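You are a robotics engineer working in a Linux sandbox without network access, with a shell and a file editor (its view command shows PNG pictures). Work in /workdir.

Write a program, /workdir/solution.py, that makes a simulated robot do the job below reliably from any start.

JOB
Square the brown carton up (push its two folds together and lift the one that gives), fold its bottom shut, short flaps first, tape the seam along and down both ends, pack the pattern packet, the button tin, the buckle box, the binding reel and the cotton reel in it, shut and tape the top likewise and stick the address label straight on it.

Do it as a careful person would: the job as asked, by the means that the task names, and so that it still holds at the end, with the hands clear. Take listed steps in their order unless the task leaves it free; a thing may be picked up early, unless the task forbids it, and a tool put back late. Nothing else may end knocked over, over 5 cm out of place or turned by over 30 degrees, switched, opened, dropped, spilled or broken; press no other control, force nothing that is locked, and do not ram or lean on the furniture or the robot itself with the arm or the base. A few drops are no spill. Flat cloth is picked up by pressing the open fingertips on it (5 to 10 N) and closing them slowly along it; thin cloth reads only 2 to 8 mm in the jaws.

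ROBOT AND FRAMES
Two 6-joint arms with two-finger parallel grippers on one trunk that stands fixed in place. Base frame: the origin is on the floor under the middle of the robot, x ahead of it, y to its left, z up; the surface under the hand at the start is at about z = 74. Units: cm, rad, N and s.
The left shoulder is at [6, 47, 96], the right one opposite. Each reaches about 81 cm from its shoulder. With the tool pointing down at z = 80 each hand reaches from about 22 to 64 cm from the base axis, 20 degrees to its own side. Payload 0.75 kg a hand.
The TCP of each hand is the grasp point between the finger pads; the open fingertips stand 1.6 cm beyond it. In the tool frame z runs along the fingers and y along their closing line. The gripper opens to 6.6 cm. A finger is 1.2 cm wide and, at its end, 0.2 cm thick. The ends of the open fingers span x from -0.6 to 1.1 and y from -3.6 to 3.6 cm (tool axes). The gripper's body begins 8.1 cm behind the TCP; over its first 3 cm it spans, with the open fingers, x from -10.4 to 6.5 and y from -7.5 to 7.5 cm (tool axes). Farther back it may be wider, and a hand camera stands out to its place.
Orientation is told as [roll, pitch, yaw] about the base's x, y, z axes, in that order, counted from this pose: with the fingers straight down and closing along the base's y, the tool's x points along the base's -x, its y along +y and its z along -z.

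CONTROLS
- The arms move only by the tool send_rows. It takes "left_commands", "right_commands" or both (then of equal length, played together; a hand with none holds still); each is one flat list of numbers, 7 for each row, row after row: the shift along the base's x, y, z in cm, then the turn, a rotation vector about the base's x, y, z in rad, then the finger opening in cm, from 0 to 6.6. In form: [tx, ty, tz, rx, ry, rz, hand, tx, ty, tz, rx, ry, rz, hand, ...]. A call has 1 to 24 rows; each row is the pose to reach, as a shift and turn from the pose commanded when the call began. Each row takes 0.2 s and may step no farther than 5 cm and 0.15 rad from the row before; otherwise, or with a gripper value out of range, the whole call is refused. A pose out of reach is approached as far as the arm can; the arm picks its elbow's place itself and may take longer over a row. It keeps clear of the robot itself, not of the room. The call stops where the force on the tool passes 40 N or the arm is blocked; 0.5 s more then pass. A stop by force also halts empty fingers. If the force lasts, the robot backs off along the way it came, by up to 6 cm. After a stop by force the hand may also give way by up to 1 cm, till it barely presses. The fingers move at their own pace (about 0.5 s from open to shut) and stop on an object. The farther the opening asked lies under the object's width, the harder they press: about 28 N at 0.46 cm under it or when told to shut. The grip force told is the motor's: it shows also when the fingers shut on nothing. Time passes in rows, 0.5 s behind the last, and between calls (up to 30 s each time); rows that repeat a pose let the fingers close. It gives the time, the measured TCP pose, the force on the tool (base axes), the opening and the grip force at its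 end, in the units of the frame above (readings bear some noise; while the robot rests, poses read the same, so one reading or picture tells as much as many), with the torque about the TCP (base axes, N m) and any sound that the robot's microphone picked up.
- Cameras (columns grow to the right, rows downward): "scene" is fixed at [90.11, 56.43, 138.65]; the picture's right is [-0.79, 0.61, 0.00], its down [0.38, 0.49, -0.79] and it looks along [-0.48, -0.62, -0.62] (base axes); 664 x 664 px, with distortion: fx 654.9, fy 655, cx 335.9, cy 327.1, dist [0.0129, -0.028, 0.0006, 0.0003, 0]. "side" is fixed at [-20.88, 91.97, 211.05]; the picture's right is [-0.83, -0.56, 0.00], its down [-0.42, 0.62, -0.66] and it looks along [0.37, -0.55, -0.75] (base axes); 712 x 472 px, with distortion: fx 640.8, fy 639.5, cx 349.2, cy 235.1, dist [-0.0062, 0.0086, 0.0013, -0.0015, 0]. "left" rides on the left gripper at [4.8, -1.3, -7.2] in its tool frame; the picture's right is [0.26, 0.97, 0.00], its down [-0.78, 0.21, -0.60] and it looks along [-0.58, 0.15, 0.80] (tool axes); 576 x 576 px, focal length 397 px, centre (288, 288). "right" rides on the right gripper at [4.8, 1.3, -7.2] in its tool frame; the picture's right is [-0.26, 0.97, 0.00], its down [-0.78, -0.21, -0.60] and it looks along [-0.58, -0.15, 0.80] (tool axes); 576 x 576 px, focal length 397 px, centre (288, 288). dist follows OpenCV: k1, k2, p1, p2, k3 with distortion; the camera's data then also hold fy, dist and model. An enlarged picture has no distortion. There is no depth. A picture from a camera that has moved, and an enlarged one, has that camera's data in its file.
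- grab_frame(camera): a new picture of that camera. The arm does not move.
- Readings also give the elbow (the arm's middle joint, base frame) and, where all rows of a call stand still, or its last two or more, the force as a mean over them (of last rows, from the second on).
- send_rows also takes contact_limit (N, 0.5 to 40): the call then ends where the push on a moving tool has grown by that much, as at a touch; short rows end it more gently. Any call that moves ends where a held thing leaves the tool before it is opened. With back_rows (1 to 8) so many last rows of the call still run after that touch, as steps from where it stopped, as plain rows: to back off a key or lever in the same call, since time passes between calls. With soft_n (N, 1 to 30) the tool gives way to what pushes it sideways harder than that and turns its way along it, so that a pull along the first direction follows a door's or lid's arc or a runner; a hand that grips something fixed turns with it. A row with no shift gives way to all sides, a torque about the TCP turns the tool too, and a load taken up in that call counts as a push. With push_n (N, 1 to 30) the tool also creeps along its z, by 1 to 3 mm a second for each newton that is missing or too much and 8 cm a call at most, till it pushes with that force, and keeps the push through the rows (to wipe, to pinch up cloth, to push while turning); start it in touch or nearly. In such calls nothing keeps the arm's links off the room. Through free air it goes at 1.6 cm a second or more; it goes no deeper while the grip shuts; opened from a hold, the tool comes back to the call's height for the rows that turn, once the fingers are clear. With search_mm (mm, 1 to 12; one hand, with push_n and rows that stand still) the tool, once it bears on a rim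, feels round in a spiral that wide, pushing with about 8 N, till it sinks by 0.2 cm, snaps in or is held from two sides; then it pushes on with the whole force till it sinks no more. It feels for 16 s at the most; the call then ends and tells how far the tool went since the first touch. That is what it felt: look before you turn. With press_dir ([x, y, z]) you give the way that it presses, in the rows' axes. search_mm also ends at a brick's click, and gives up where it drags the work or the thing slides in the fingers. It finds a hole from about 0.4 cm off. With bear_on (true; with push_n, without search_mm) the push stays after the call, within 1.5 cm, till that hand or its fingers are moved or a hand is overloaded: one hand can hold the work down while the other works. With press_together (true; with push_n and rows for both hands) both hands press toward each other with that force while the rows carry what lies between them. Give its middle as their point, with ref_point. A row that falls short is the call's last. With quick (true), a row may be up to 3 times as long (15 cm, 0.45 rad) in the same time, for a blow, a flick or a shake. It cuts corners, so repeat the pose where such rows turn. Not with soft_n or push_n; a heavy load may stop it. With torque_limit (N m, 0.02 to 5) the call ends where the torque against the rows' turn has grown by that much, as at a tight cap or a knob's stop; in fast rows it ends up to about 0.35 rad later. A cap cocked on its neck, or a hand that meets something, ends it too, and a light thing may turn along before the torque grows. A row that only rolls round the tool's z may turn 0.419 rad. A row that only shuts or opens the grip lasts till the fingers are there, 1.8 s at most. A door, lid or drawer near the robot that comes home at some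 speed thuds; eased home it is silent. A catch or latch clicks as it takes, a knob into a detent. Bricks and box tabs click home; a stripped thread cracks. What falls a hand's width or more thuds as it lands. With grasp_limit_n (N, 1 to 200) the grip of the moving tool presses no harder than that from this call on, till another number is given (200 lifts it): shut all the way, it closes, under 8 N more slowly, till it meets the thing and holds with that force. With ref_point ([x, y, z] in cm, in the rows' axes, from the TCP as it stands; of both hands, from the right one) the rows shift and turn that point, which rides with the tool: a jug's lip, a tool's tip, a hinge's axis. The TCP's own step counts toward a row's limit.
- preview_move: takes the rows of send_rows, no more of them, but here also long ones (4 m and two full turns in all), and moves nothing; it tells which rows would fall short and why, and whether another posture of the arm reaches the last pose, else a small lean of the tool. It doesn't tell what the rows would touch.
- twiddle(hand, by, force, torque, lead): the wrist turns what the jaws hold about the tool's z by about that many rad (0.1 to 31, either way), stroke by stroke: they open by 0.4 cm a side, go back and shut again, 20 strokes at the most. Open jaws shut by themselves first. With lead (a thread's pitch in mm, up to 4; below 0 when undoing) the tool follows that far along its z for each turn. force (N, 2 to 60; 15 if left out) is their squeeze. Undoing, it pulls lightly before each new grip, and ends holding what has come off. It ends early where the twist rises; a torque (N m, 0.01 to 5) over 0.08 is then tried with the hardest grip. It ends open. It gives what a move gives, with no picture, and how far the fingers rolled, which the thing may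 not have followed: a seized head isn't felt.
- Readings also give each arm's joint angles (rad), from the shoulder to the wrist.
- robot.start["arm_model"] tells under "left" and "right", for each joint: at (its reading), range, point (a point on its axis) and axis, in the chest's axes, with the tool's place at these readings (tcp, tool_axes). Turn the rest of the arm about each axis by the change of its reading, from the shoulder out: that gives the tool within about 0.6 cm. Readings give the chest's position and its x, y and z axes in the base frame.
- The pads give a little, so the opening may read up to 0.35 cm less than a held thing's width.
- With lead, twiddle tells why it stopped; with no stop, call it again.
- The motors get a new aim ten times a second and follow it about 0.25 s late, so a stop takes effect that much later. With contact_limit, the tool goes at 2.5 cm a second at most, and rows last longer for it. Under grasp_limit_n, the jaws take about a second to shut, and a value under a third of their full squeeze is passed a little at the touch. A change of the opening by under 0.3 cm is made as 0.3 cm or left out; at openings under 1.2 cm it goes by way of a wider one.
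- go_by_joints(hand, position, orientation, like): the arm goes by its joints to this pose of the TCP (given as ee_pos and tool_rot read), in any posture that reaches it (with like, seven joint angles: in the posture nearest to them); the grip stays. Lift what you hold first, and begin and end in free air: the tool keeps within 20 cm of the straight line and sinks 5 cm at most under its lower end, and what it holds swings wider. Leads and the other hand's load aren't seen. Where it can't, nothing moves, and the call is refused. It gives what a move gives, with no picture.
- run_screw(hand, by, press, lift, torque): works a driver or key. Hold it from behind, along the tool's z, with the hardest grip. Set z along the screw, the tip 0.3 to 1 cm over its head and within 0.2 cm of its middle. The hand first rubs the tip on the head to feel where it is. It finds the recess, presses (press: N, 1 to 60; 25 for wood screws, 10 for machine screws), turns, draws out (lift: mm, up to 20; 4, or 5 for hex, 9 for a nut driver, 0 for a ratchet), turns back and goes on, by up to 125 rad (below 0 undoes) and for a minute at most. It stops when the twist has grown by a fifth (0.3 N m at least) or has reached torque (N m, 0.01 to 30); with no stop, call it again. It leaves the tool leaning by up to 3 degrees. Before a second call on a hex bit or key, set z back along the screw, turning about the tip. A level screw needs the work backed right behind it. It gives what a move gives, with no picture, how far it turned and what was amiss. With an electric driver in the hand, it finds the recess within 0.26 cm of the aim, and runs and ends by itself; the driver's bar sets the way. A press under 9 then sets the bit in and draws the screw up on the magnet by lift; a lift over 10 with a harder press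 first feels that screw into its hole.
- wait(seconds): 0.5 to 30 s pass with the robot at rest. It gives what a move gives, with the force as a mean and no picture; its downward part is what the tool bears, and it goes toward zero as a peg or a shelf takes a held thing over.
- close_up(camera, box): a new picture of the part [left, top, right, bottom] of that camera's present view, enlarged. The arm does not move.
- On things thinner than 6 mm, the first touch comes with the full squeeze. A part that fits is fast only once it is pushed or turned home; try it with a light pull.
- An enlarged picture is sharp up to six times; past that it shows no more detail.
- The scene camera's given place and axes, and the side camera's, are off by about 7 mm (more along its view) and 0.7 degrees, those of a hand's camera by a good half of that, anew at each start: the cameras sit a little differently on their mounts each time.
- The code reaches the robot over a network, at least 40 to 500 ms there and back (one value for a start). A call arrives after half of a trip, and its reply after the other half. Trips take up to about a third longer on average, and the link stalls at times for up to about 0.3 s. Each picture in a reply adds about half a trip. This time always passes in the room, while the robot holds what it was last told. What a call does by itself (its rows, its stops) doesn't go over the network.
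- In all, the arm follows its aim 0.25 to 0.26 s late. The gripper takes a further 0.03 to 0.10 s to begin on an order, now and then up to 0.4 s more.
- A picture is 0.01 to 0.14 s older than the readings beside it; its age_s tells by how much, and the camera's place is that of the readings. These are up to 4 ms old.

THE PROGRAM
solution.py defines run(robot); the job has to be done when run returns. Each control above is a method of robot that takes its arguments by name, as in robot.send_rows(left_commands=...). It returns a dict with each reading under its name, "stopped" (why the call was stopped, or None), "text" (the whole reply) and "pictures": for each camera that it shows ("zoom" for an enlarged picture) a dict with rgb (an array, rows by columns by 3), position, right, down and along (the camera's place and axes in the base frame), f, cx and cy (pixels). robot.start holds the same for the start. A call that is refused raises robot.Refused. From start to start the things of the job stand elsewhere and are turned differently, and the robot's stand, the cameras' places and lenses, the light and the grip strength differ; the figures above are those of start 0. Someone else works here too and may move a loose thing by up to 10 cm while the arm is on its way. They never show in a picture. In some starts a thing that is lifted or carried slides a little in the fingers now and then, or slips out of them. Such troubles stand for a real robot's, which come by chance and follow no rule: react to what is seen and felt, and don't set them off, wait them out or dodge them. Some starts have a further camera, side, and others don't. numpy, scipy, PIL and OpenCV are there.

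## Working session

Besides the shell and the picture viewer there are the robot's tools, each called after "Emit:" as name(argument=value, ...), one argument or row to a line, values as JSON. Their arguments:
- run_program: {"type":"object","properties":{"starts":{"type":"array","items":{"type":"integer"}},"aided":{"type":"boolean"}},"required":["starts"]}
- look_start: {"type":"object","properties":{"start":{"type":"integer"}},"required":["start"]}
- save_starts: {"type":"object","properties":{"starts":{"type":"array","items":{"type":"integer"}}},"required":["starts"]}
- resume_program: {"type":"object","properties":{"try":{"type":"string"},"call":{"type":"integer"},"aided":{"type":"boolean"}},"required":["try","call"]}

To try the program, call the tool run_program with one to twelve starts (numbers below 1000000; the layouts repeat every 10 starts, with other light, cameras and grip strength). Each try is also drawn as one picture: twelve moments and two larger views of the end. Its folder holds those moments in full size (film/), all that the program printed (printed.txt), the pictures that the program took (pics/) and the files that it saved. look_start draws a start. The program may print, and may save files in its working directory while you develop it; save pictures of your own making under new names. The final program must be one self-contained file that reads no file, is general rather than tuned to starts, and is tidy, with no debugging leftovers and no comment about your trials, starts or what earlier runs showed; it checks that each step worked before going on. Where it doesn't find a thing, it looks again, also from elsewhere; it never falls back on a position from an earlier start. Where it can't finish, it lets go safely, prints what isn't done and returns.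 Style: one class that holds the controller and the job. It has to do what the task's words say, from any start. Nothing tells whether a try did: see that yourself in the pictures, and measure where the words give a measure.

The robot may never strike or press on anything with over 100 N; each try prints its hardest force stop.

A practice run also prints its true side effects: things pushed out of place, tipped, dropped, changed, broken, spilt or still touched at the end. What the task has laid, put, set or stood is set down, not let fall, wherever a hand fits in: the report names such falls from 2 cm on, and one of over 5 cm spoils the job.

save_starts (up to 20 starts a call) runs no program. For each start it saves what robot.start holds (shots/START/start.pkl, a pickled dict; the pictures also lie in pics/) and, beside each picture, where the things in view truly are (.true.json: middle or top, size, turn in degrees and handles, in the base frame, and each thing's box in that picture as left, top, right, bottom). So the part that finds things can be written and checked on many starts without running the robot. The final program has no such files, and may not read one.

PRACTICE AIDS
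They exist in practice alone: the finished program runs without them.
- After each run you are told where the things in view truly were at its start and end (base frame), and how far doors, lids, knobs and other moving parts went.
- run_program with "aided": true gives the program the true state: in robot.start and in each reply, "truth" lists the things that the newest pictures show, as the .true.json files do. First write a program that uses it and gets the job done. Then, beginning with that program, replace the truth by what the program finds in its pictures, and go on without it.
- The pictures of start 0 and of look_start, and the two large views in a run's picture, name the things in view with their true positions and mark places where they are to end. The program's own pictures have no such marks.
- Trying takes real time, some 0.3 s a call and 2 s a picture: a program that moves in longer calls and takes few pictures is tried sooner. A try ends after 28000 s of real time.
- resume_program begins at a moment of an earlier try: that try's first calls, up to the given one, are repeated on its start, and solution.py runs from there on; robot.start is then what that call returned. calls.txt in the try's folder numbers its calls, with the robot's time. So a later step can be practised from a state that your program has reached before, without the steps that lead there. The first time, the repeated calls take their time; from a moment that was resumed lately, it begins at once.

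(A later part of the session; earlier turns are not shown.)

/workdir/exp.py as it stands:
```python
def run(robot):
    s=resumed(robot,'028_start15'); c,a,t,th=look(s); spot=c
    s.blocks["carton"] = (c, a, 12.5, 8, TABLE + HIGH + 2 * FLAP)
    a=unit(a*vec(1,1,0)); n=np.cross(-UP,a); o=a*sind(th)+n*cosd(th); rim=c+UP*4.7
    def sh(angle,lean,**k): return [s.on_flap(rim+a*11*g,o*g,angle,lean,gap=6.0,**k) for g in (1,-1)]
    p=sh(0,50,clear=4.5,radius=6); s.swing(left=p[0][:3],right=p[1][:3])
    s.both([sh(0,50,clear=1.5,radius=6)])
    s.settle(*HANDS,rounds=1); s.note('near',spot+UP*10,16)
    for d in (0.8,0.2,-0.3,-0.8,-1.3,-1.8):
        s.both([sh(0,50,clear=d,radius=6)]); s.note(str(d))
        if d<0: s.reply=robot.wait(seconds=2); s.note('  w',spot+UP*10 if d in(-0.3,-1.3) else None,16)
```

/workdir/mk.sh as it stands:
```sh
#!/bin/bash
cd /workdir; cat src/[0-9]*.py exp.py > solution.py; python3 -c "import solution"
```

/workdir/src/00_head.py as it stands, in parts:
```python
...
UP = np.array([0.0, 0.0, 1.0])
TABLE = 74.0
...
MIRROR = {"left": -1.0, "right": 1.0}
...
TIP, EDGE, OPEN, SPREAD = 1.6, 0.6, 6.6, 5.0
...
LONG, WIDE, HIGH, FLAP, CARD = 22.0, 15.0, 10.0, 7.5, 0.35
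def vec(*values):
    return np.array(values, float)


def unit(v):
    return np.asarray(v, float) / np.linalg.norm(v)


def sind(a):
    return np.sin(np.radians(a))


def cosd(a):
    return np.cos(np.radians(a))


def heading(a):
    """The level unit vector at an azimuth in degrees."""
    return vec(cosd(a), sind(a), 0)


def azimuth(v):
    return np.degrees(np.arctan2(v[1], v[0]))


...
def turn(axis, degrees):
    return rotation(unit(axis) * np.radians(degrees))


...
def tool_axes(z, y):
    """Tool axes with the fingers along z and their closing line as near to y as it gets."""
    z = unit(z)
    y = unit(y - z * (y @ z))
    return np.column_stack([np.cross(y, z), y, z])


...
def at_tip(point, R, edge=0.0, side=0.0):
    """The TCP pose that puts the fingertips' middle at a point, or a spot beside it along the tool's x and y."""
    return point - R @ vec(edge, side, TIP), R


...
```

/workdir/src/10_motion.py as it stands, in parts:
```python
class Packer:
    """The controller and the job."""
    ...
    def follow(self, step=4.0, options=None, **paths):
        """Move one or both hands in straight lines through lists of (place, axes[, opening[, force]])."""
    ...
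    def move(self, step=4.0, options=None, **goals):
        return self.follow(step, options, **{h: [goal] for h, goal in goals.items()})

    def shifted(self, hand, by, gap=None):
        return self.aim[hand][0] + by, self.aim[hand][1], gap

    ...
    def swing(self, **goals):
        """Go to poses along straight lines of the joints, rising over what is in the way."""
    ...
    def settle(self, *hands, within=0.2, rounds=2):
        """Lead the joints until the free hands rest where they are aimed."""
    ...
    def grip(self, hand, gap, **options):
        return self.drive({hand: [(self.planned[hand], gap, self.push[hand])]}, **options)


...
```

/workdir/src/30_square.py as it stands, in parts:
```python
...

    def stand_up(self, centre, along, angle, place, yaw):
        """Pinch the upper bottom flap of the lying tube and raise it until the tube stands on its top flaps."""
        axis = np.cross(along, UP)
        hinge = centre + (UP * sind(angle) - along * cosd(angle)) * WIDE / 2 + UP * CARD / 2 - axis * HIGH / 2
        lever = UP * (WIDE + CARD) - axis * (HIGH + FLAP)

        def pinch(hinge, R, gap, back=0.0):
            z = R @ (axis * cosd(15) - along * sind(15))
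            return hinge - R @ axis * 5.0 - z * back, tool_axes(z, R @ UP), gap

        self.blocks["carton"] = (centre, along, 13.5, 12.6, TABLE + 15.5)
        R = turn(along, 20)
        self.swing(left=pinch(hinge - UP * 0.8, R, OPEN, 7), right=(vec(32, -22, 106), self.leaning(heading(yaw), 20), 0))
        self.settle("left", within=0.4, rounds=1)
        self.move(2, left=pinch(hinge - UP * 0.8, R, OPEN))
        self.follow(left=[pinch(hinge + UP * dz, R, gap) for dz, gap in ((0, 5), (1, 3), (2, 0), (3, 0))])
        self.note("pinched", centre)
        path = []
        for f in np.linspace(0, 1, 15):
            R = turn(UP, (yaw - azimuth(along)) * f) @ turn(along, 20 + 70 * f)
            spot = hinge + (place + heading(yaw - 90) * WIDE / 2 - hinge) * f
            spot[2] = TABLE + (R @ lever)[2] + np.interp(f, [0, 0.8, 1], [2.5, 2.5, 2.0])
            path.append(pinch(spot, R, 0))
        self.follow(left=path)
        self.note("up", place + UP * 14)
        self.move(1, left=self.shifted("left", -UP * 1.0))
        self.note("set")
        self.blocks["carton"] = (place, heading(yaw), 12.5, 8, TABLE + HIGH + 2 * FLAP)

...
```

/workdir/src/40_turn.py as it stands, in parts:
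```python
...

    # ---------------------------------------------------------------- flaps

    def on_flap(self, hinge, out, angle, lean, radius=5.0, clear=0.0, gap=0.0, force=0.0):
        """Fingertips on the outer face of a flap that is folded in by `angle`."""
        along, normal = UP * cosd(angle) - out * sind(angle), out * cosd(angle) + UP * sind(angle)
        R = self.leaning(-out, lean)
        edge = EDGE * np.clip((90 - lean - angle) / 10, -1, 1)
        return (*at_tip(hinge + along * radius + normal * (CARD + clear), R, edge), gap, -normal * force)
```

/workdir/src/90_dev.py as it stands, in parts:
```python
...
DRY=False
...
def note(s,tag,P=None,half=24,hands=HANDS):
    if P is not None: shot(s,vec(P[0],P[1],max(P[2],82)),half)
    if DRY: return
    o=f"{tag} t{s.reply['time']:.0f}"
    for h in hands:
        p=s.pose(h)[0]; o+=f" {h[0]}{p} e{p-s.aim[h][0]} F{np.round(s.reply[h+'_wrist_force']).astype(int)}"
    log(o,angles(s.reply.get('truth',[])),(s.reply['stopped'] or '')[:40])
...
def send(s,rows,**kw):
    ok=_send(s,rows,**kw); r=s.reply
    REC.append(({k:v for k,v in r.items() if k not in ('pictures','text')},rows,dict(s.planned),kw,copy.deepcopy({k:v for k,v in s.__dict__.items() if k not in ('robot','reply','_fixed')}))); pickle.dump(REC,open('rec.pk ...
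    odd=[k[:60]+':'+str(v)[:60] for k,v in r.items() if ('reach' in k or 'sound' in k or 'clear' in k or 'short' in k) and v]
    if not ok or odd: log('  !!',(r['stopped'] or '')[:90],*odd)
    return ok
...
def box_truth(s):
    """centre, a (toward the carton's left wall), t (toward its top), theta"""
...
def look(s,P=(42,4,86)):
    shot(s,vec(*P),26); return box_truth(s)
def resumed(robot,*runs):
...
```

View /workdir/v/m.png

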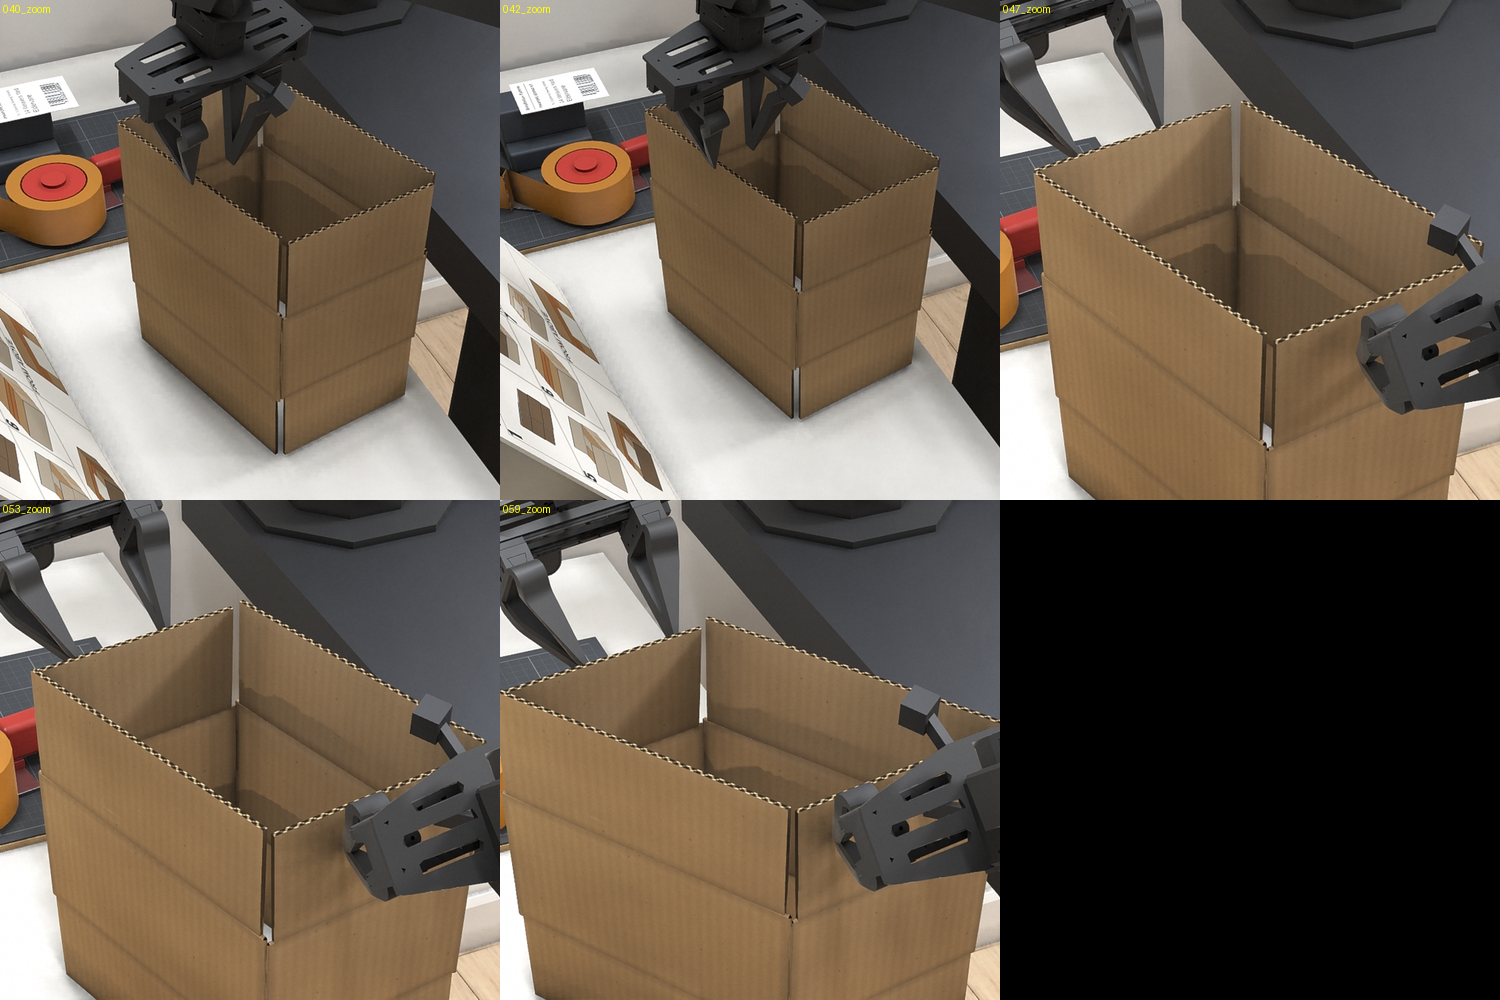

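```bash
cd /workdir
cat > t9.py <<'E'
import json,glob,numpy as np,cv2
def load(s):
    T={}
    for f in glob.glob(f'shots/{s}/pics/*.true.json'):
        d=json.load(open(f)); d=d if isinstance(d,list) else d.get('things',d)
        for t in d: T[t['name']]=t
    return T
if __name__=='__main__':
    T=load(5); print(T['goods board'],T['packing tool board'],T['label feeder'],T['red tape gun'],sep='\n')
    tiles=[]
    for s in range(10):
        T=load(s); im=np.full((340,600,3),255,np.uint8); k=4.0
        P=lambda p:(int(300-p[1]*k),int(340-(p[0]-10)*k))
        for v in range(-70,71,10): cv2.line(im,P((10,v)),P((95,v)),(200,200,200) if v else (120,120,120))
        for v in range(20,91,10): cv2.line(im,P((v,-75)),P((v,75)),(200,200,200)); cv2.putText(im,str(v),P((v,74)),0,0.4,(0,0,0))
        for n,t in T.items():
            if 'centre' not in t or 'size' not in t: continue
            c=np.array(t['centre'][:2]); y=np.radians(t.get('yaw',0)); a=np.array([np.cos(y),np.sin(y)]); b=np.array([-a[1],a[0]]); sx,sy=t['size'][:2]
            if n=='brown carton':
                c=c+a*7.5; sx,sy=37,25
            elif n.startswith('brown'): continue
            cv2.polylines(im,[np.array([P(c+a*sx/2*i+b*sy/2*j) for i,j in ((1,1),(1,-1),(-1,-1),(-1,1))])],True,(0,0,200) if 'brown' in n else (150,0,0))
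        cv2.putText(im,str(s),(30,30),0,1,(0,0,0),2); tiles.append(im)
    tiles+= [np.full_like(im,255)]*2
    cv2.imwrite('v/m.png',np.vstack([np.hstack(tiles[i:i+3]) for i in range(0,12,3)]))
E
python3 t9.py
```

```text
Traceback (most recent call last):
  File "/workdir/t9.py", line 9, in <module>
    T=load(5); print(T['goods board'],T['packing tool board'],T['label feeder'],T['red tape gun'],sep='\n')
                                      ~^^^^^^^^^^^^^^^^^^^^^^
KeyError: 'packing tool board'
```

View /workdir/v/m.png

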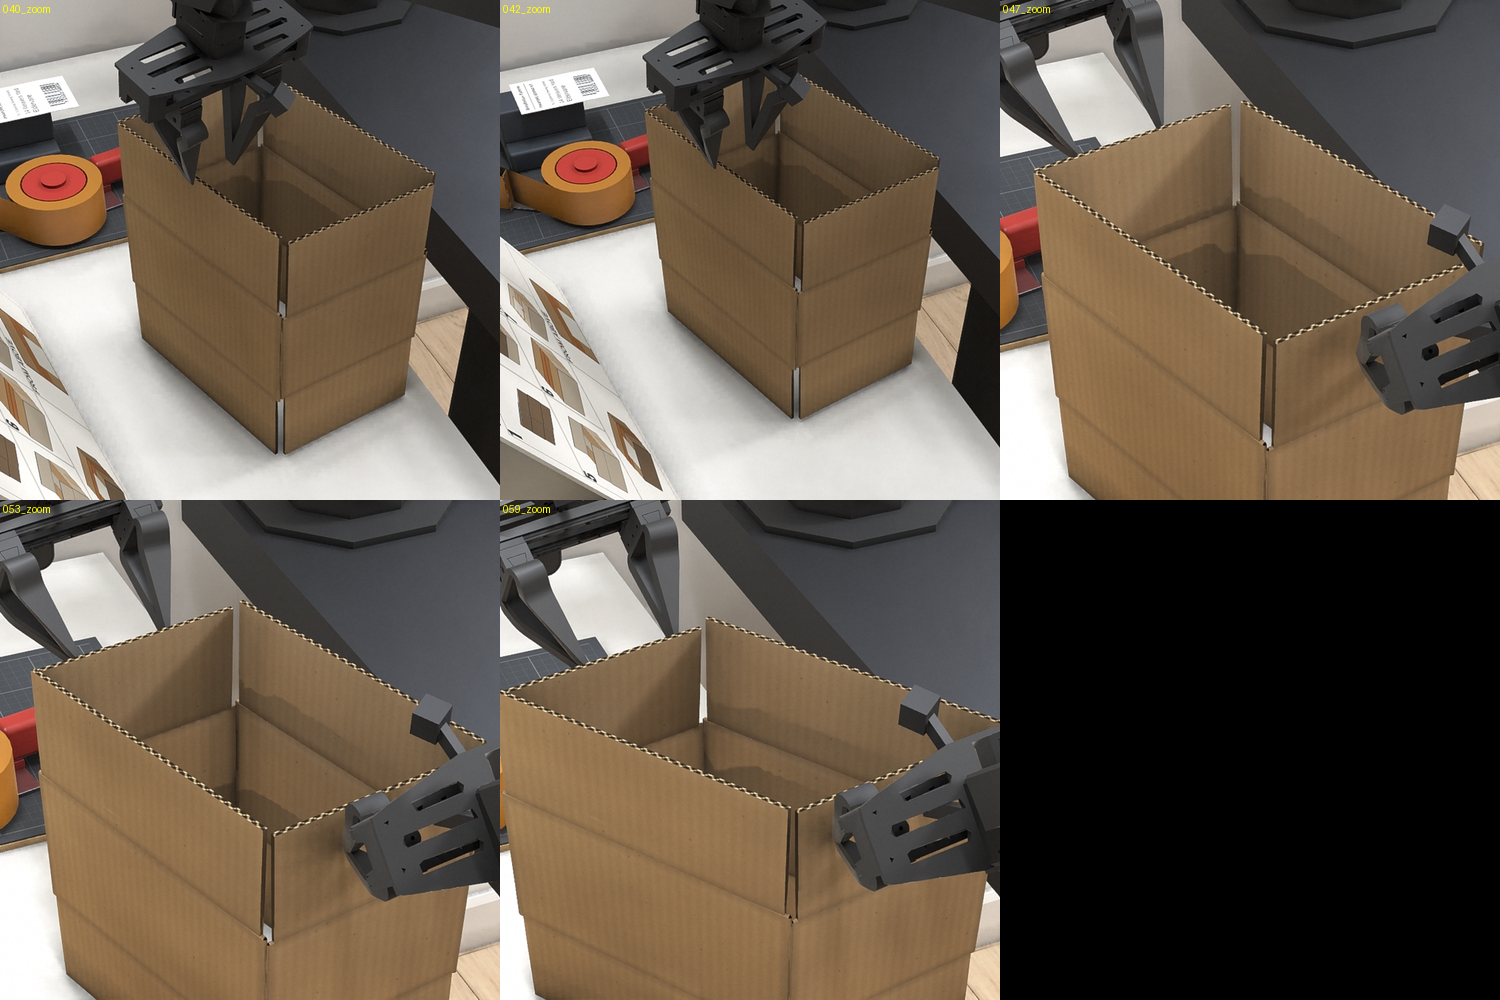

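```bash
cd /workdir && sed -i "s/    T=load(5); print.*/    T=load(3); print(*[T.get(n) for n in ('goods board','packing tool board','label feeder','red tape gun')],sep='\\\\n')/; s#glob.glob(f'shots/{s}/pics/\*.true.json')#glob.glob(f'shots/*{s}/pics/*.true.json')#" t9.py && python3 t9.py && python3 -c "
import cv2; im=cv2.imread('v/m.png'); cv2.imwrite('v/m.png',cv2.resize(im,None,fx=0.8,fy=0.8,interpolation=cv2.INTER_AREA))"
```

```text
{'name': 'goods board', 'centre': [59.9, 37.3, 74.4], 'size': [22.0, 32.0, 0.9], 'yaw': -133.0, 'tilt': 0, 'foot_top_z': [74.0, 74.9], 'box': [118, 38, 451, 379]}
None
None
None
```

View /workdir/v/m.png

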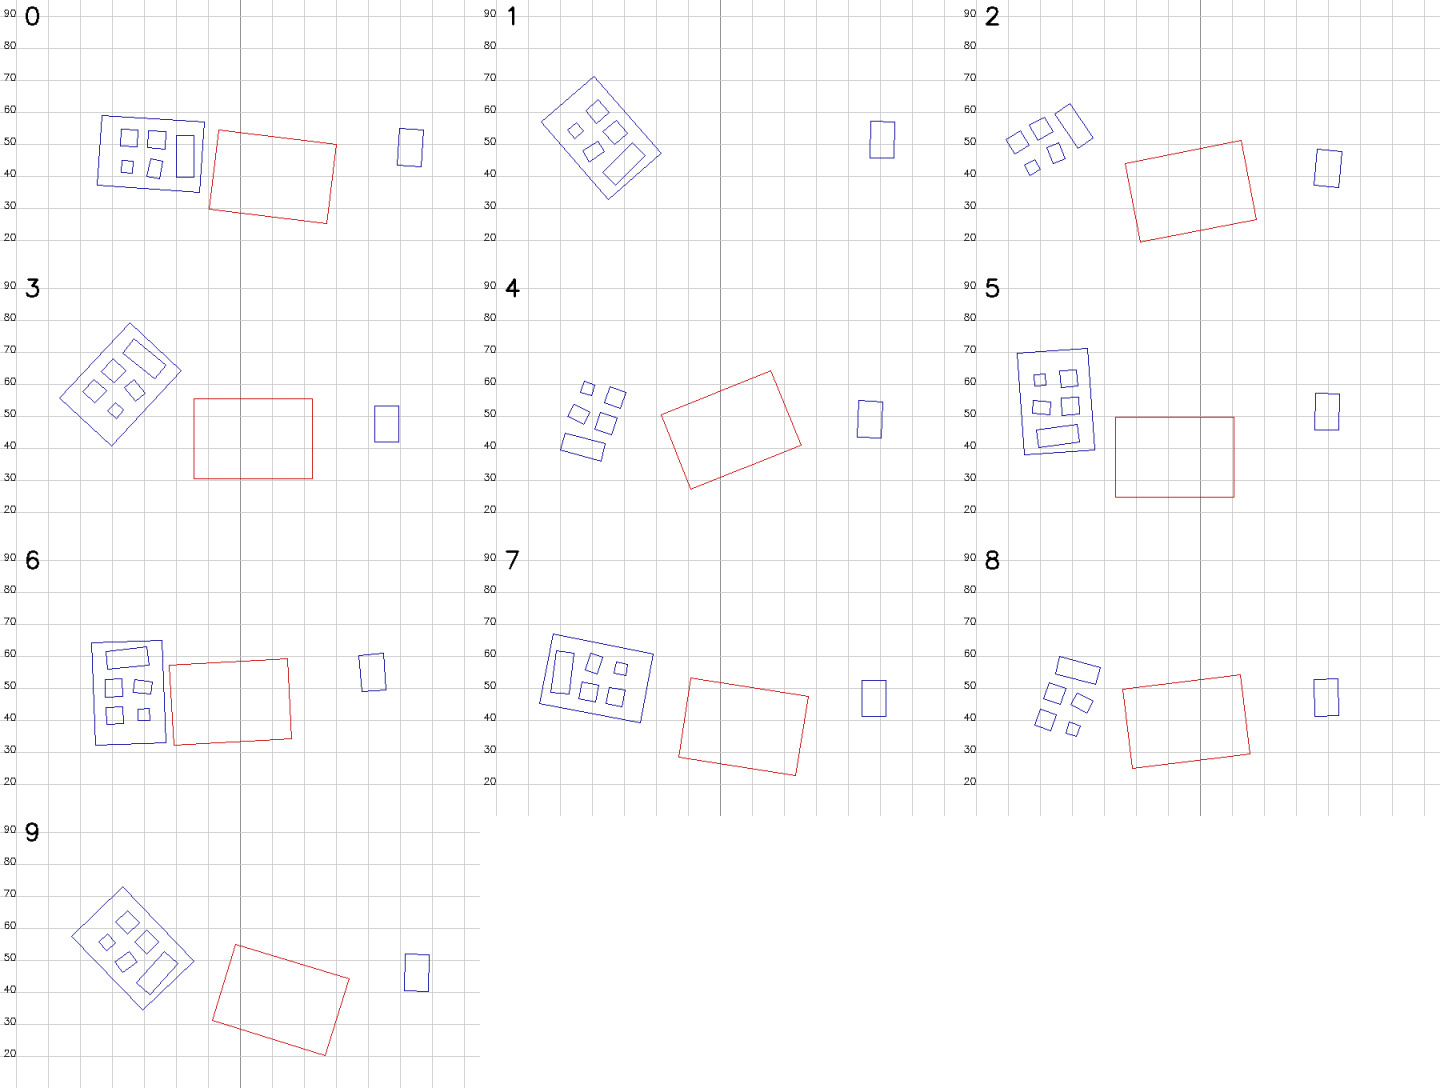

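```bash
cd /workdir && python3 -c "
from t9 import *
for s in range(10): print(s,[n for n in load(s) if not n.startswith('brown')])
"; ls shots/3/pics; python3 -c "
import pickle; d=pickle.load(open('/workdir/shots/3/start.pkl','rb')); print(d.keys())"
```

```text
0 ['pattern packet', 'button tin', 'buckle box', 'binding reel', 'cotton reel', 'address label', 'goods board']
1 ['pattern packet', 'button tin', 'buckle box', 'binding reel', 'cotton reel', 'address label', 'goods board']
2 ['pattern packet', 'button tin', 'buckle box', 'binding reel', 'cotton reel', 'address label']
3 ['pattern packet', 'button tin', 'buckle box', 'binding reel', 'cotton reel', 'address label', 'goods board']
4 ['pattern packet', 'button tin', 'buckle box', 'binding reel', 'cotton reel', 'address label']
5 ['pattern packet', 'button tin', 'buckle box', 'binding reel', 'cotton reel', 'address label', 'goods board']
6 ['pattern packet', 'button tin', 'buckle box', 'binding reel', 'cotton reel', 'address label', 'goods board']
7 ['pattern packet', 'button tin', 'buckle box', 'binding reel', 'cotton reel', 'address label', 'goods board']
8 ['pattern packet', 'button tin', 'buckle box', 'binding reel', 'cotton reel', 'address label']
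9 ['pattern packet', 'button tin', 'buckle box', 'binding reel', 'cotton reel', 'address label', 'goods board']
000_left.json
000_left.png
000_left.true.json
000_right.json
000_right.png
000_right.true.json
000_scene.json
000_scene.png
000_scene.true.json
000_side.json
000_side.png
000_side.true.json
dict_keys(['stopped', 'text', 'time', 'left_ee_pos', 'left_tool_rot', 'left_wrist_force', 'left_ft_torque', 'left_finger_gap', 'left_finger_force', 'left_joint angles', 'left_elbow', 'right_ee_pos', 'right_tool_rot', 'right_wrist_force', 'right_ft_torque', 'right_finger_gap', 'right_finger_force', 'right_joint angles', 'right_elbow', 'chest position', 'chest axes', 'pictures', 'arm_model'])
```

```bash
cd /workdir && cat runs/028_start15/calls.txt | sed -n 12,24p | tr '\n' ';'; cut -c1-150 runs/028_start15/log.txt | head -8; sed -n '/^def run/,$p' runs/028_start15/solution.py; cat dry.py fake.py
```

```text
12 23.6 s send_rows;13 25.9 s send_rows;14 26.0 s close_up;15 31.5 s send_rows;16 33.5 s send_rows;17 34.3 s send_rows;18 35.7 s send_rows;19 37.2 s send_rows;20 37.3 s close_up;21 41.2 s send_rows;22 41.3 s close_up;23 42.1 s send_rows;24 44.2 s send_rows;start 15
lifted t11 l[37.1 29.1 75.9] e[-0.2 -0.1  0.1] F[ 3 18 -3] r[ 36.4 -10.2  79.4] e[-0.9  0.  -0.2] F[  0 -17  -2] th=17 B[f0 b0 l0] T[f0 b0 l0] C=[37.4
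free t26 l[36.9 25.7 82.7] e[-0.3 -0.2 -0.3] F[ 5 -2 -4] r[ 37.1 -17.   92.9] e[-0.1  0.1  0.3] F[ 6  4 -2] th=74 B[f0 l0] T[b0 l0 r-0] C=[37.2, 7.2, 
pinched t37 l[26.9  3.6 92.3] e[-0.4  0.3 -1.5] F[ 0  0 -4] r[ 32.1 -22.1 106.2] e[ 0.1 -0.1  0.2] F[ 2  0 -3] th=72 B[f0 b-9 l0] T[b0 l0 r-0] C=[35.5
up t41 l[46.7  5.9 98.8] e[-0.5 -0.   0.3] F[-8  8  8] r[ 32.1 -22.  106.3] e[ 0.1 -0.   0.3] F[ 2  0 -2] th=65 B[f0 b3 l0 r-0] T[b1] C=[31.0, 8.9, 87
set t42 l[47.2  6.  98.8] e[-0.   0.1  1.3] F[ 3  0 20] r[ 32.1 -22.  106.3] e[ 0.1 -0.   0.3] F[ 1  1 -1] th=66 B[f0 b4 l0 r-0] T[b3] C=[31.4, 8.9, 8
  !! : [[1.0, 0.0, 0.0003], [0.0, 1.0, -0.0001], [-0.0003, 0.0001, 1.0]]
bent t47 l[47.2  6.  98.8] e[-0.   0.1  1.3] F[-4  5 15] r[ 38.8 -10.   97.9] e[-0.4 -0.1  0. ] F[ 8 10  2] th=109 B[f-0 b3 l0 r-5] T[r-0] C=[34.4, -2
def run(robot):
    S=which(robot); log('start',S); s=Packer(robot)
    fold,left=flat_truth(s)
    s.square_up(fold,left,139)
    c,a,t,th=box_truth(s) if not DRY else (vec(37.3,5,81.6),vec(0,1,0),vec(1,0,0),74)
    spot=vec(40,4,74)
    s.stand_up(c,unit(a*vec(1,1,0)),th,spot,105)
    c,a,t,th=box_truth(s) if not DRY else (spot+UP*12.6,heading(105),-UP,66)
    s.true_up(c,unit(a*vec(1,1,0)),th,{15:112,25:122,35:132}[S])
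    s.note('stood',spot+UP*14)
    c,a,t,th=box_truth(s) if not DRY else (spot+UP*12.6,heading(105),-UP,88)
    if t[2]>-0.9: return
    a=unit(a*vec(1,1,0)); n=np.cross(-UP,a); o=a*sind(th)+n*cosd(th); rim=c+UP*4.7
    def sh(angle,lean,**k): return [s.on_flap(rim+a*11*g,o*g,angle,lean,gap=6.0,**k) for g in (1,-1)]
    p=sh(0,50,clear=4.5,radius=6); s.swing(left=p[0][:3],right=p[1][:3])
    s.both([sh(0,50,clear=1.5,radius=6)])
    s.settle(*HANDS,rounds=1)
    s.both([sh(p,np.interp(p,[0,90,140],[50,30,25]),force=4,radius=6) for p in range(0,31,10)],1.5); s.note('30')
    s.both([sh(p,np.interp(p,[0,90,140],[50,30,25]),force=4,radius=5.5) for p in range(40,91,10)],1.5); s.note('90',spot+UP*18)
    s.both([sh(p,np.interp(p,[0,90,140],[50,30,25]),force=4) for p in range(100,131,10)],1.5); s.note('130',spot+UP*18)
    s.both([sh(p,30) for p in (120,100,80,60)]+[sh(50,35,clear=7)],1.5); s.note('free',spot+UP*18)
import solution,fake,sys
solution.DRY=True
for S in [int(a) for a in sys.argv[1:] if a!='v'] or range(10):
    print('start',S); f=fake.Fake(S,solution,'v' in sys.argv)
    try: solution.run(f)
    except KeyError as e: print('KeyError',e)
    print('  calls',f.n,'time',round(f.t))
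# kinematic stand-in for the robot: reports reach, joint margins and wrist singularity for each call
import numpy as np, pickle, json, glob, sys
from scipy.spatial.transform import Rotation
class Fake:
    class Refused(Exception): pass
    def __init__(s,S,mod,verbose=False,start=None):
        s.m=mod; s.v=verbose; s.start=start or pickle.load(open(f'/workdir/shots/{S}/start.pkl','rb')); s.r=dict(s.start); s.n=0; s.t=0
        T={}
        for f in glob.glob(f'/workdir/shots/{S}/pics/*.true.json'):
            for t in json.load(open(f))['things']: T[t['name']]=t
        s.start['truth']=s.r['truth']=list(T.values())
        s.q={h:np.delete(np.array(s.r[h+'_joint angles']),2) for h in mod.HANDS}; s.c={h:mod.forward(h,s.q[h]) for h in s.q}; s.trace=[]
    def send_rows(s,**k):
        m=s.m; s.n+=1; bad=''; n=0; tr={}
        for h in m.HANDS:
            if h+'_commands' not in k: continue
            rows=np.array(k[h+'_commands']).reshape(-1,7); n=len(rows); p0,R0=s.c[h]; W=[];Q=[];J=[]; pp,RR=p0,R0; tr[h]=[]
            for r in rows:
                p,R=p0+r[:3],m.rotation(r[3:6])@R0
                assert np.linalg.norm(p-pp)<5 and np.linalg.norm(m.rotvec(R@RR.T))<0.15; pp,RR=p,R
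                q=m.nearest_posture(h,p,R,s.q[h]); J.append(np.abs(q-s.q[h]).max()); s.q[h]=q; W.append(m.stretch(h,p,R)); Q.append(q); tr[h].append((p,R,r[6]))
            s.c[h]=(p,R); Q=np.array(Q); rm=min(m.room(q) for q in Q); sg=np.abs(Q[:,4]).min()
            if s.v or max(W)>59.3 or rm<0.05 or sg<0.3 or max(J)>0.3: bad+=f' {h[0]}: w{max(W):.1f} room{rm:.2f} q4 {sg:.2f} jump{max(J):.2f} q={np.round(q,2).tolist()}'
            s.r[h+'_ee_pos']=list(p); s.r[h+'_tool_rot']=list(Rotation.from_matrix(R@np.diag([-1.,1,-1])).as_euler('xyz')); s.r[h+'_joint angles']=list(np.insert(q,2,0)); s.r[h+'_finger_gap']=r[6]
        s.trace.append(tr); s.t+=n*0.2+0.8; s.r['time']=s.t; s.r['stopped']=None; s.r['text']=''
        if bad:
            f=sys._getframe()
            while f.f_code.co_name in('send_rows','send','drive','follow','move','swing','settle','grip'): f=f.f_back
            print(f'  call {s.n} {f.f_code.co_name}:{f.f_lineno}',bad)
        return dict(s.r)
    def close_up(s,**k): return dict(s.r)
    def grab_frame(s,**k): return dict(s.r,pictures=s.start['pictures'])
    def wait(s,**k): return dict(s.r)
```

```bash
cd /workdir && mkdir -p old && cp src/30_square.py old/30_square_v1.py && cp src/40_turn.py old/40_turn_v1.py && python3 - <<'E'
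s=open('src/30_square.py').read()
s=s[:s.index('    def stand_up')]+'''    def stand_up(self, centre, along, angle, place, yaw):
        """Pinch the upper bottom flap of the lying tube and raise it until the tube stands on its top flaps."""
        axis = np.cross(along, UP)
        hinge = centre + (UP * sind(angle) - along * cosd(angle)) * WIDE / 2 + UP * CARD / 2 - axis * HIGH / 2
        lever = UP * (WIDE + CARD) - axis * (HIGH + FLAP)

        def pinch(hinge, R, gap, back=0.0):
            z = R @ (axis * cosd(20) + along * sind(20))
            return hinge - R @ axis * 5.0 - z * back, tool_axes(z, -R @ UP), gap

        self.blocks["carton"] = (centre, along, 13.5, 12.6, TABLE + 15.5)
        R = turn(along, 20)
        self.swing(right=pinch(hinge - UP * 0.8, R, OPEN, 7), left=(vec(36, 27, 104), self.endwise("left", heading(yaw), 28), 0))
        self.settle("right", within=0.4, rounds=1)
        self.move(2, right=pinch(hinge - UP * 0.8, R, OPEN))
        self.follow(right=[pinch(hinge + UP * dz, R, gap) for dz, gap in ((0, 5), (1, 3), (2, 0), (3, 0))])
        self.note("pinched", centre)
        path = []
        for f in np.linspace(0, 1, 15):
            R = turn(UP, (yaw - azimuth(along)) * f) @ turn(along, 20 + 70 * f)
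            spot = hinge + (place + heading(yaw - 90) * WIDE / 2 - hinge) * f
            spot[2] = TABLE + (R @ lever)[2] + np.interp(f, [0, 0.8, 1], [2.5, 2.5, 2.0])
            path.append(pinch(spot, R, 0))
        self.follow(right=path)
        self.note("up", place + UP * 14)
        self.blocks["carton"] = (place, heading(yaw), 12.5, 8, TABLE + HIGH + 2 * FLAP)

'''
open('src/30_square.py','w').write(s)
open('src/40_turn.py','w').write('''    # ---------------------------------------------------------------- flaps

    @staticmethod
    def endwise(hand, out, lean, aside=0.0):
        """Tool axes: closing line along `out`, the hand leaning back toward `out` and by `aside` toward its camera."""
        camera = np.cross(out, UP) * MIRROR[hand]
        return tool_axes(-UP - out * np.tan(np.radians(lean)) - camera * np.tan(np.radians(aside)), -out * MIRROR[hand])

    def anchor(self, hand, hinge, along, approach=0.0):
        """Pinch the upright flap that stands on `hinge`."""
        own = -along * MIRROR[hand]
        z = -UP * cosd(25) - own * sind(25)
        R = tool_axes(z, np.cross(own, UP) * -1)
        spot = hinge + UP * 4.8 + own * 1.5
        if approach:
            self.swing(**{hand: (spot + UP * approach, R, OPEN)})
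        else:
            self.grip(hand, 3)
        self.move(2, **{hand: (spot, R)})
        self.grip(hand, 0)

    def fold_short(self, hand, corner, out, side, over):
        """Fold in the short flap whose hinge runs from `corner` along `side`, starting next to that corner."""
        def push(angle, clear=0.0, force=4.0):
            along, normal = UP * cosd(angle) - out * sind(angle), out * cosd(angle) + UP * sind(angle)
            R = self.endwise(hand, out, 28, 8)
            spot = corner + side * np.interp(angle, [35, 80], [2.7, 6]) + along * np.interp(angle, [30, 90], [6.2, 5.5])
            return (*at_tip(spot + normal * (CARD + clear), R), 0, -normal * force)

        self.swing(**{hand: push(0, 5, 0)[:3]})
        self.move(**{hand: push(0, 3, 0)})
        self.settle(hand, rounds=1)
        self.follow(1.5, **{hand: [push(0, 0, 0)] + [push(a) for a in (0, 10, 20, 30)]})
        self.note("30", corner)
        self.follow(1.5, **{hand: [push(a) for a in range(40, 91, 10)]})
        self.note("90", corner)
        self.follow(1.5, **{hand: [push(a, 0, 6) for a in np.linspace(100, over, 6)]})
        self.note("over", corner)
        self.follow(2, **{hand: [push(a, 0, 0) for a in (120, 100, 80, 60)] + [push(60, 9, 0)]})
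        self.note("let", corner)
''')
open('exp.py','w').write('''def run(robot):
    s=resumed(robot,'028_start15') if not DRY else Packer(robot)
    c,a,t,th=look(s,(37,5,82)) if not DRY else (vec(37.3,5,81.6),vec(0,1,0),vec(1,0,0),74)
    spot=vec(38.5,-2,74)
    s.stand_up(c,unit(a*vec(1,1,0)),th,spot,90)
    def st():
        c,a,t,th=box_truth(s) if not DRY else (spot+UP*12.6,heading(90),-UP,80)
        a=unit(a*vec(1,1,0)); n=np.cross(a,UP); c[2]=91.7
        return c+(n*sind(th)-a*cosd(th))*7.5,a,n
    b,a,n=st()
    s.anchor('right',b+n*0.2,a); s.note('anch',spot+UP*14)
    b,a,n=st()
    s.fold_short('left',b+a*11-UP*0.4,a,-n,145)
    s.grip('right',4); s.move(right=s.shifted('right',UP*6-a*8)); s.note('rel',spot+UP*14)
    b,a,n=st()
    s.move(right=s.shifted('right',-a*10))
    s.anchor('left',b+n*0.2,a,6); s.note('anch',spot+UP*14)
    b,a,n=st()
    s.fold_short('right',b-a*11-UP*0.4,-a,-n,145)
    s.grip('left',4); s.move(left=s.shifted('left',UP*6+a*8)); s.note('rel',spot+UP*14)
''')
s=open('src/90_dev.py').read()
s=s.replace("if ('reach' in k or 'sound' in k or 'clear' in k or 'short' in k) and v]","if ('reach' in k or 'sound' in k or 'clear' in k or 'short' in k) and v and 'chest' not in k]")
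open('src/90_dev.py','w').write(s)
E
./mk.sh && python3 dry.py 15 v
```

```text
start 15
  call 1 stand_up:348  l: w41.9 room0.69 q4 1.27 jump0.03 q=[0.34, -0.12, 1.86, 0.48, 1.27, 0.23] r: w59.3 room0.36 q4 1.12 jump0.12 q=[1.62, 0.49, 1.86, -1.54, 1.12, 0.84]
  call 2 stand_up:350  r: w43.3 room0.62 q4 1.02 jump0.04 q=[1.48, 0.6, 1.75, -1.65, 1.02, 0.84]
  call 3 stand_up:351  r: w43.5 room0.64 q4 1.01 jump0.03 q=[1.48, 0.52, 1.74, -1.59, 1.01, 0.74]
  call 4 stand_up:359  r: w59.3 room0.42 q4 0.83 jump0.17 q=[0.76, 0.8, 0.61, 0.25, 1.49, -0.8]
  call 5 anchor:380  r: w59.3 room0.42 q4 1.49 jump0.00 q=[0.76, 0.8, 0.61, 0.25, 1.49, -0.8]
  call 6 anchor:381  r: w59.3 room0.42 q4 1.23 jump0.14 q=[0.7, 0.63, 1.01, 0.35, 1.23, 2.2]
  call 7 anchor:382  r: w55.6 room0.59 q4 1.23 jump0.00 q=[0.7, 0.63, 1.01, 0.35, 1.23, 2.2]
  call 8 fold_short:392  l: w46.7 room0.98 q4 0.97 jump0.09 q=[0.61, 0.24, 1.58, 0.39, 0.97, 0.41]
  call 9 fold_short:393  l: w47.8 room0.94 q4 0.97 jump0.06 q=[0.64, 0.28, 1.52, 0.37, 0.97, 0.45]
  call 10 fold_short:395  l: w51.1 room0.80 q4 0.97 jump0.05 q=[0.77, 0.42, 1.33, 0.32, 0.98, 0.59]
  call 11 fold_short:397  l: w51.1 room0.76 q4 0.81 jump0.04 q=[0.84, 0.46, 1.46, 0.31, 0.81, 0.64]
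  call 12 fold_short:399  l: w48.7 room0.73 q4 0.67 jump0.03 q=[0.79, 0.48, 1.61, 0.38, 0.67, 0.52]
  call 13 fold_short:401  l: w50.9 room0.75 q4 0.69 jump0.05 q=[0.74, 0.29, 1.35, 0.3, 1.1, 0.62]
  call 14 run:484  r: w55.6 room0.59 q4 1.23 jump0.00 q=[0.7, 0.63, 1.01, 0.35, 1.23, 2.2]
  call 15 run:484  r: w54.8 room0.67 q4 1.25 jump0.08 q=[0.57, 0.42, 1.17, 0.37, 1.33, 2.09]
  call 16 run:486  r: w52.1 room0.87 q4 1.31 jump0.10 q=[0.37, 0.25, 1.42, 0.42, 1.32, 1.87]
  call 17 anchor:378  l: w60.5 room0.28 q4 1.14 jump0.15 q=[0.79, 0.91, 0.31, 0.3, 1.6, 2.42]
  call 18 anchor:381  l: w60.2 room0.32 q4 1.41 jump0.11 q=[0.79, 0.9, 0.52, 0.31, 1.41, 2.36]
  call 19 anchor:382  l: w59.8 room0.32 q4 1.41 jump0.00 q=[0.79, 0.9, 0.52, 0.31, 1.41, 2.36]
  call 20 fold_short:392  r: w49.2 room0.90 q4 0.98 jump0.13 q=[0.46, 0.13, 1.73, 0.45, 0.98, 0.23]
  call 21 fold_short:393  r: w44.5 room1.06 q4 0.97 jump0.05 q=[0.51, 0.16, 1.69, 0.43, 0.97, 0.29]
  call 22 fold_short:395  r: w47.2 room0.94 q4 0.95 jump0.03 q=[0.65, 0.28, 1.55, 0.39, 0.95, 0.43]
  call 23 fold_short:397  r: w47.1 room0.90 q4 0.76 jump0.04 q=[0.73, 0.32, 1.7, 0.39, 0.76, 0.46]
  call 24 fold_short:399  r: w44.0 room0.87 q4 0.63 jump0.03 q=[0.67, 0.35, 1.82, 0.49, 0.63, 0.31]
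  call 25 fold_short:401  r: w47.3 room0.88 q4 0.66 jump0.05 q=[0.61, 0.14, 1.55, 0.36, 1.08, 0.47]
  call 26 run:490  l: w59.8 room0.32 q4 1.41 jump0.00 q=[0.79, 0.9, 0.52, 0.31, 1.41, 2.36]
  call 27 run:490  l: w58.7 room0.45 q4 1.38 jump0.18 q=[0.68, 0.59, 0.88, 0.34, 1.4, 2.24]
  calls 27 time 56
```

```bash
cd /workdir && python3 - <<'E'
s=open('src/40_turn.py').read()
s=s.replace("R = tool_axes(z, np.cross(own, UP) * -1)","R = tool_axes(z, np.cross(own, UP))")
s=s.replace('''    def fold_short(self, hand, corner, out, side, over):
        """Fold in the short flap whose hinge runs from `corner` along `side`, starting next to that corner."""
''','''    def fold_short(self, hand, corner, out, start, over):
        """Fold in the short flap whose hinge has its middle at `corner`, starting next to the corner that is held."""
        side = np.cross(UP, out) * MIRROR[hand]

''').replace("[2.7, 6])","[start, 1.5])")
open('src/40_turn.py','w').write(s)
s=open('exp.py').read()
s=s.replace("s.fold_short('left',b+a*11-UP*0.4,a,-n,145)","s.fold_short('left',b+a*11-n*7.5-UP*0.4,a,4.8,145)")
s=s.replace("s.anchor('left',b+n*0.2,a,6)","s.anchor('left',b-n*15.2,a,6)").replace("s.fold_short('right',b-a*11-UP*0.4,-a,-n,145)","s.fold_short('right',b-a*11-n*7.5-UP*0.4,-a,-4.8,145)")
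open('exp.py','w').write(s)
E
./mk.sh && python3 dry.py 15 v | cut -c1-120 | sed -n '5,9p;18,23p'; python3 -c "
from solution import *
for h,o in (('left',vec(0,1,0)),('right',vec(0,-1,0))): print(h,Packer.endwise(h,o,28,8).T*10, np.cross(UP,o)*MIRROR[h])"
```

```text
  call 4 stand_up:359  r: w59.3 room0.42 q4 0.83 jump0.17 q=[0.76, 0.8, 0.61, 0.25, 1.49, -0.8]
  call 5 anchor:380  r: w59.3 room0.42 q4 1.49 jump0.00 q=[0.76, 0.8, 0.61, 0.25, 1.49, -0.8]
  call 6 anchor:381  r: w57.5 room0.52 q4 1.23 jump0.23 q=[0.7, 0.63, 1.01, 0.35, 1.23, -0.94]
  call 7 anchor:382  r: w55.7 room0.59 q4 1.23 jump0.00 q=[0.7, 0.63, 1.01, 0.35, 1.23, -0.94]
  call 8 fold_short:394  l: w46.7 room0.98 q4 0.97 jump0.09 q=[0.61, 0.24, 1.58, 0.39, 0.97, 0.41]
  call 17 anchor:378  l: w53.3 room0.82 q4 1.12 jump0.10 q=[1.02, 0.41, 1.19, 0.24, 1.18, -0.6]
  call 18 anchor:381  l: w52.5 room0.79 q4 1.00 jump0.06 q=[1.02, 0.43, 1.35, 0.26, 1.0, -0.65]
  call 19 anchor:382  l: w50.9 room0.79 q4 1.00 jump0.00 q=[1.02, 0.43, 1.35, 0.26, 1.0, -0.65]
  call 20 fold_short:394  r: w48.7 room0.91 q4 0.87 jump0.16 q=[0.61, -0.13, 2.04, 0.42, 0.87, 0.36]
  call 21 fold_short:395  r: w37.6 room1.10 q4 0.86 jump0.06 q=[0.66, -0.09, 2.0, 0.4, 0.86, 0.42]
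  call 22 fold_short:397  r: w40.7 room1.13 q4 0.81 jump0.03 q=[0.81, 0.05, 1.86, 0.34, 0.81, 0.58]
left [[-9.9  0.  -1.4]
 [ 0.6  8.8 -4.6]
 [ 1.2 -4.7 -8.8]] [ 1. -0. -0.]
right [[-9.9  0.  -1.4]
 [-0.6  8.8  4.6]
 [ 1.2  4.7 -8.8]] [ 1.  0. -0.]
```

Emit:
resume_program(
  try="028_start15",
  call=14,
  aided=true,
)

```text
start 15: the program ran to its end; ended at 84 s after 47 calls; force stops 0; side effects: none; picture: runs/030_start15/film.png
truly, at the start (base frame, cm): brown carton middle [37.2, 15.5, 74.2], turned -90.0 degrees; pattern packet middle [43.7, 44.4, 75.9], turned 98.0 degrees; brown carton inside top [32.7, 15.5, 81.8], turned -90.0 degrees; button tin middle [53.2, 40.4, 76.1], turned 94.0 degrees; buckle box middle [52.6, 49.4, 76.0], turned 86.0 degrees; binding reel middle [61.7, 41.0, 76.0], turned 94.0 degrees; cotton reel middle [61.2, 50.0, 77.4], turned 94.0 degrees; address label middle [51.3, -39.7, 82.4], turned -91.0 degrees; brown carton back wall middle [37.1, 0.5, 75.1], turned to 178.0 degrees (shut 90.0, open 0.0); brown carton back bottom flap middle [28.2, 0.5, 75.1], turned to 0.0 degrees (shut 90.0, open 0.0); brown carton back top flap middle [46.0, 0.4, 75.1], turned to 0.0 degrees (shut 90.0, open 0.0); brown carton front bottom flap middle [28.3, 15.5, 74.2], turned to 0.0 degrees (shut 90.0, open 0.0); brown carton left wall middle [37.2, 19.0, 74.8], turned to 2.0 degrees (shut 90.0, open 0.0); brown carton front top flap middle [46.1, 15.4, 74.2], turned to 0.0 degrees (shut 90.0, open 0.0); brown carton left bottom flap middle [28.7, 19.0, 74.8], turned to 0.0 degrees (shut 90.0, open 0.0); brown carton left top flap middle [45.7, 18.9, 74.8], turned to 0.0 degrees (shut 90.0, open 0.0)
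truly, at the end (base frame, cm): brown carton middle [29.7, -2.2, 86.6], turned -87.0 degrees; pattern packet middle [43.7, 44.4, 75.9], turned 98.0 degrees; brown carton inside top [37.4, -1.8, 91.1], turned -87.0 degrees; button tin middle [53.2, 40.4, 76.1], turned 94.0 degrees; buckle box middle [52.6, 49.4, 76.0], turned 86.0 degrees; binding reel middle [61.7, 41.0, 76.0], turned 94.0 degrees; cotton reel middle [61.2, 50.0, 77.4], turned 94.0 degrees; address label middle [51.3, -39.7, 82.4], turned -91.0 degrees; brown carton left bottom flap middle [36.8, 8.9, 95.1], turned to 1.3 degrees (shut 90.0, open 0.0); brown carton front bottom flap middle [29.6, -2.2, 95.5], turned to -1.1 degrees (shut 90.0, open 0.0); brown carton right bottom flap middle [38.0, -9.8, 92.6], turned to 69.8 degrees (shut 90.0, open 0.0); brown carton right wall middle [38.0, -13.4, 86.6], turned to 86.8 degrees (shut 90.0, open 0.0); brown carton left wall middle [36.8, 9.0, 86.6], turned to 86.8 degrees (shut 90.0, open 0.0); brown carton back bottom flap middle [45.2, -2.2, 95.5], turned to -1.4 degrees (shut 90.0, open 0.0); brown carton back wall middle [45.1, -2.2, 86.6], turned to 93.2 degrees (shut 90.0, open 0.0); brown carton left top flap middle [36.8, 9.0, 78.2], turned to -0.6 degrees (shut 90.0, open 0.0)
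truly, parts that move: brown carton back wall turns from 90 (shut) to 0 (open) degrees: 178 at the start, 45 to 178 on the way, 93.2 at the end; brown carton back bottom flap turns from 90 (shut) to 0 (open) degrees: 0 at the start, -9.1 to 0.8 on the way, -1.4 at the end; brown carton back top flap turns from 90 (shut) to 0 (open) degrees: 0 at the start, 0 to 1.1 on the way, 0.7 at the end; brown carton front bottom flap turns from 90 (shut) to 0 (open) degrees: 0 at the start, -2.9 to 0.1 on the way, -1.1 at the end; brown carton left wall turns from 90 (shut) to 0 (open) degrees: 2 at the start, 2 to 135 on the way, 86.8 at the end; brown carton front top flap turns from 90 (shut) to 0 (open) degrees: 0 at the start, -1.2 to 3.7 on the way, 1.1 at the end; brown carton left bottom flap turns from 90 (shut) to 0 (open) degrees: 0 at the start, 0 to 11.3 on the way, 1.3 at the end; brown carton left top flap turns from 90 (shut) to 0 (open) degrees: 0 at the start, -0.6 to 0 on the way, -0.6 at the end
```

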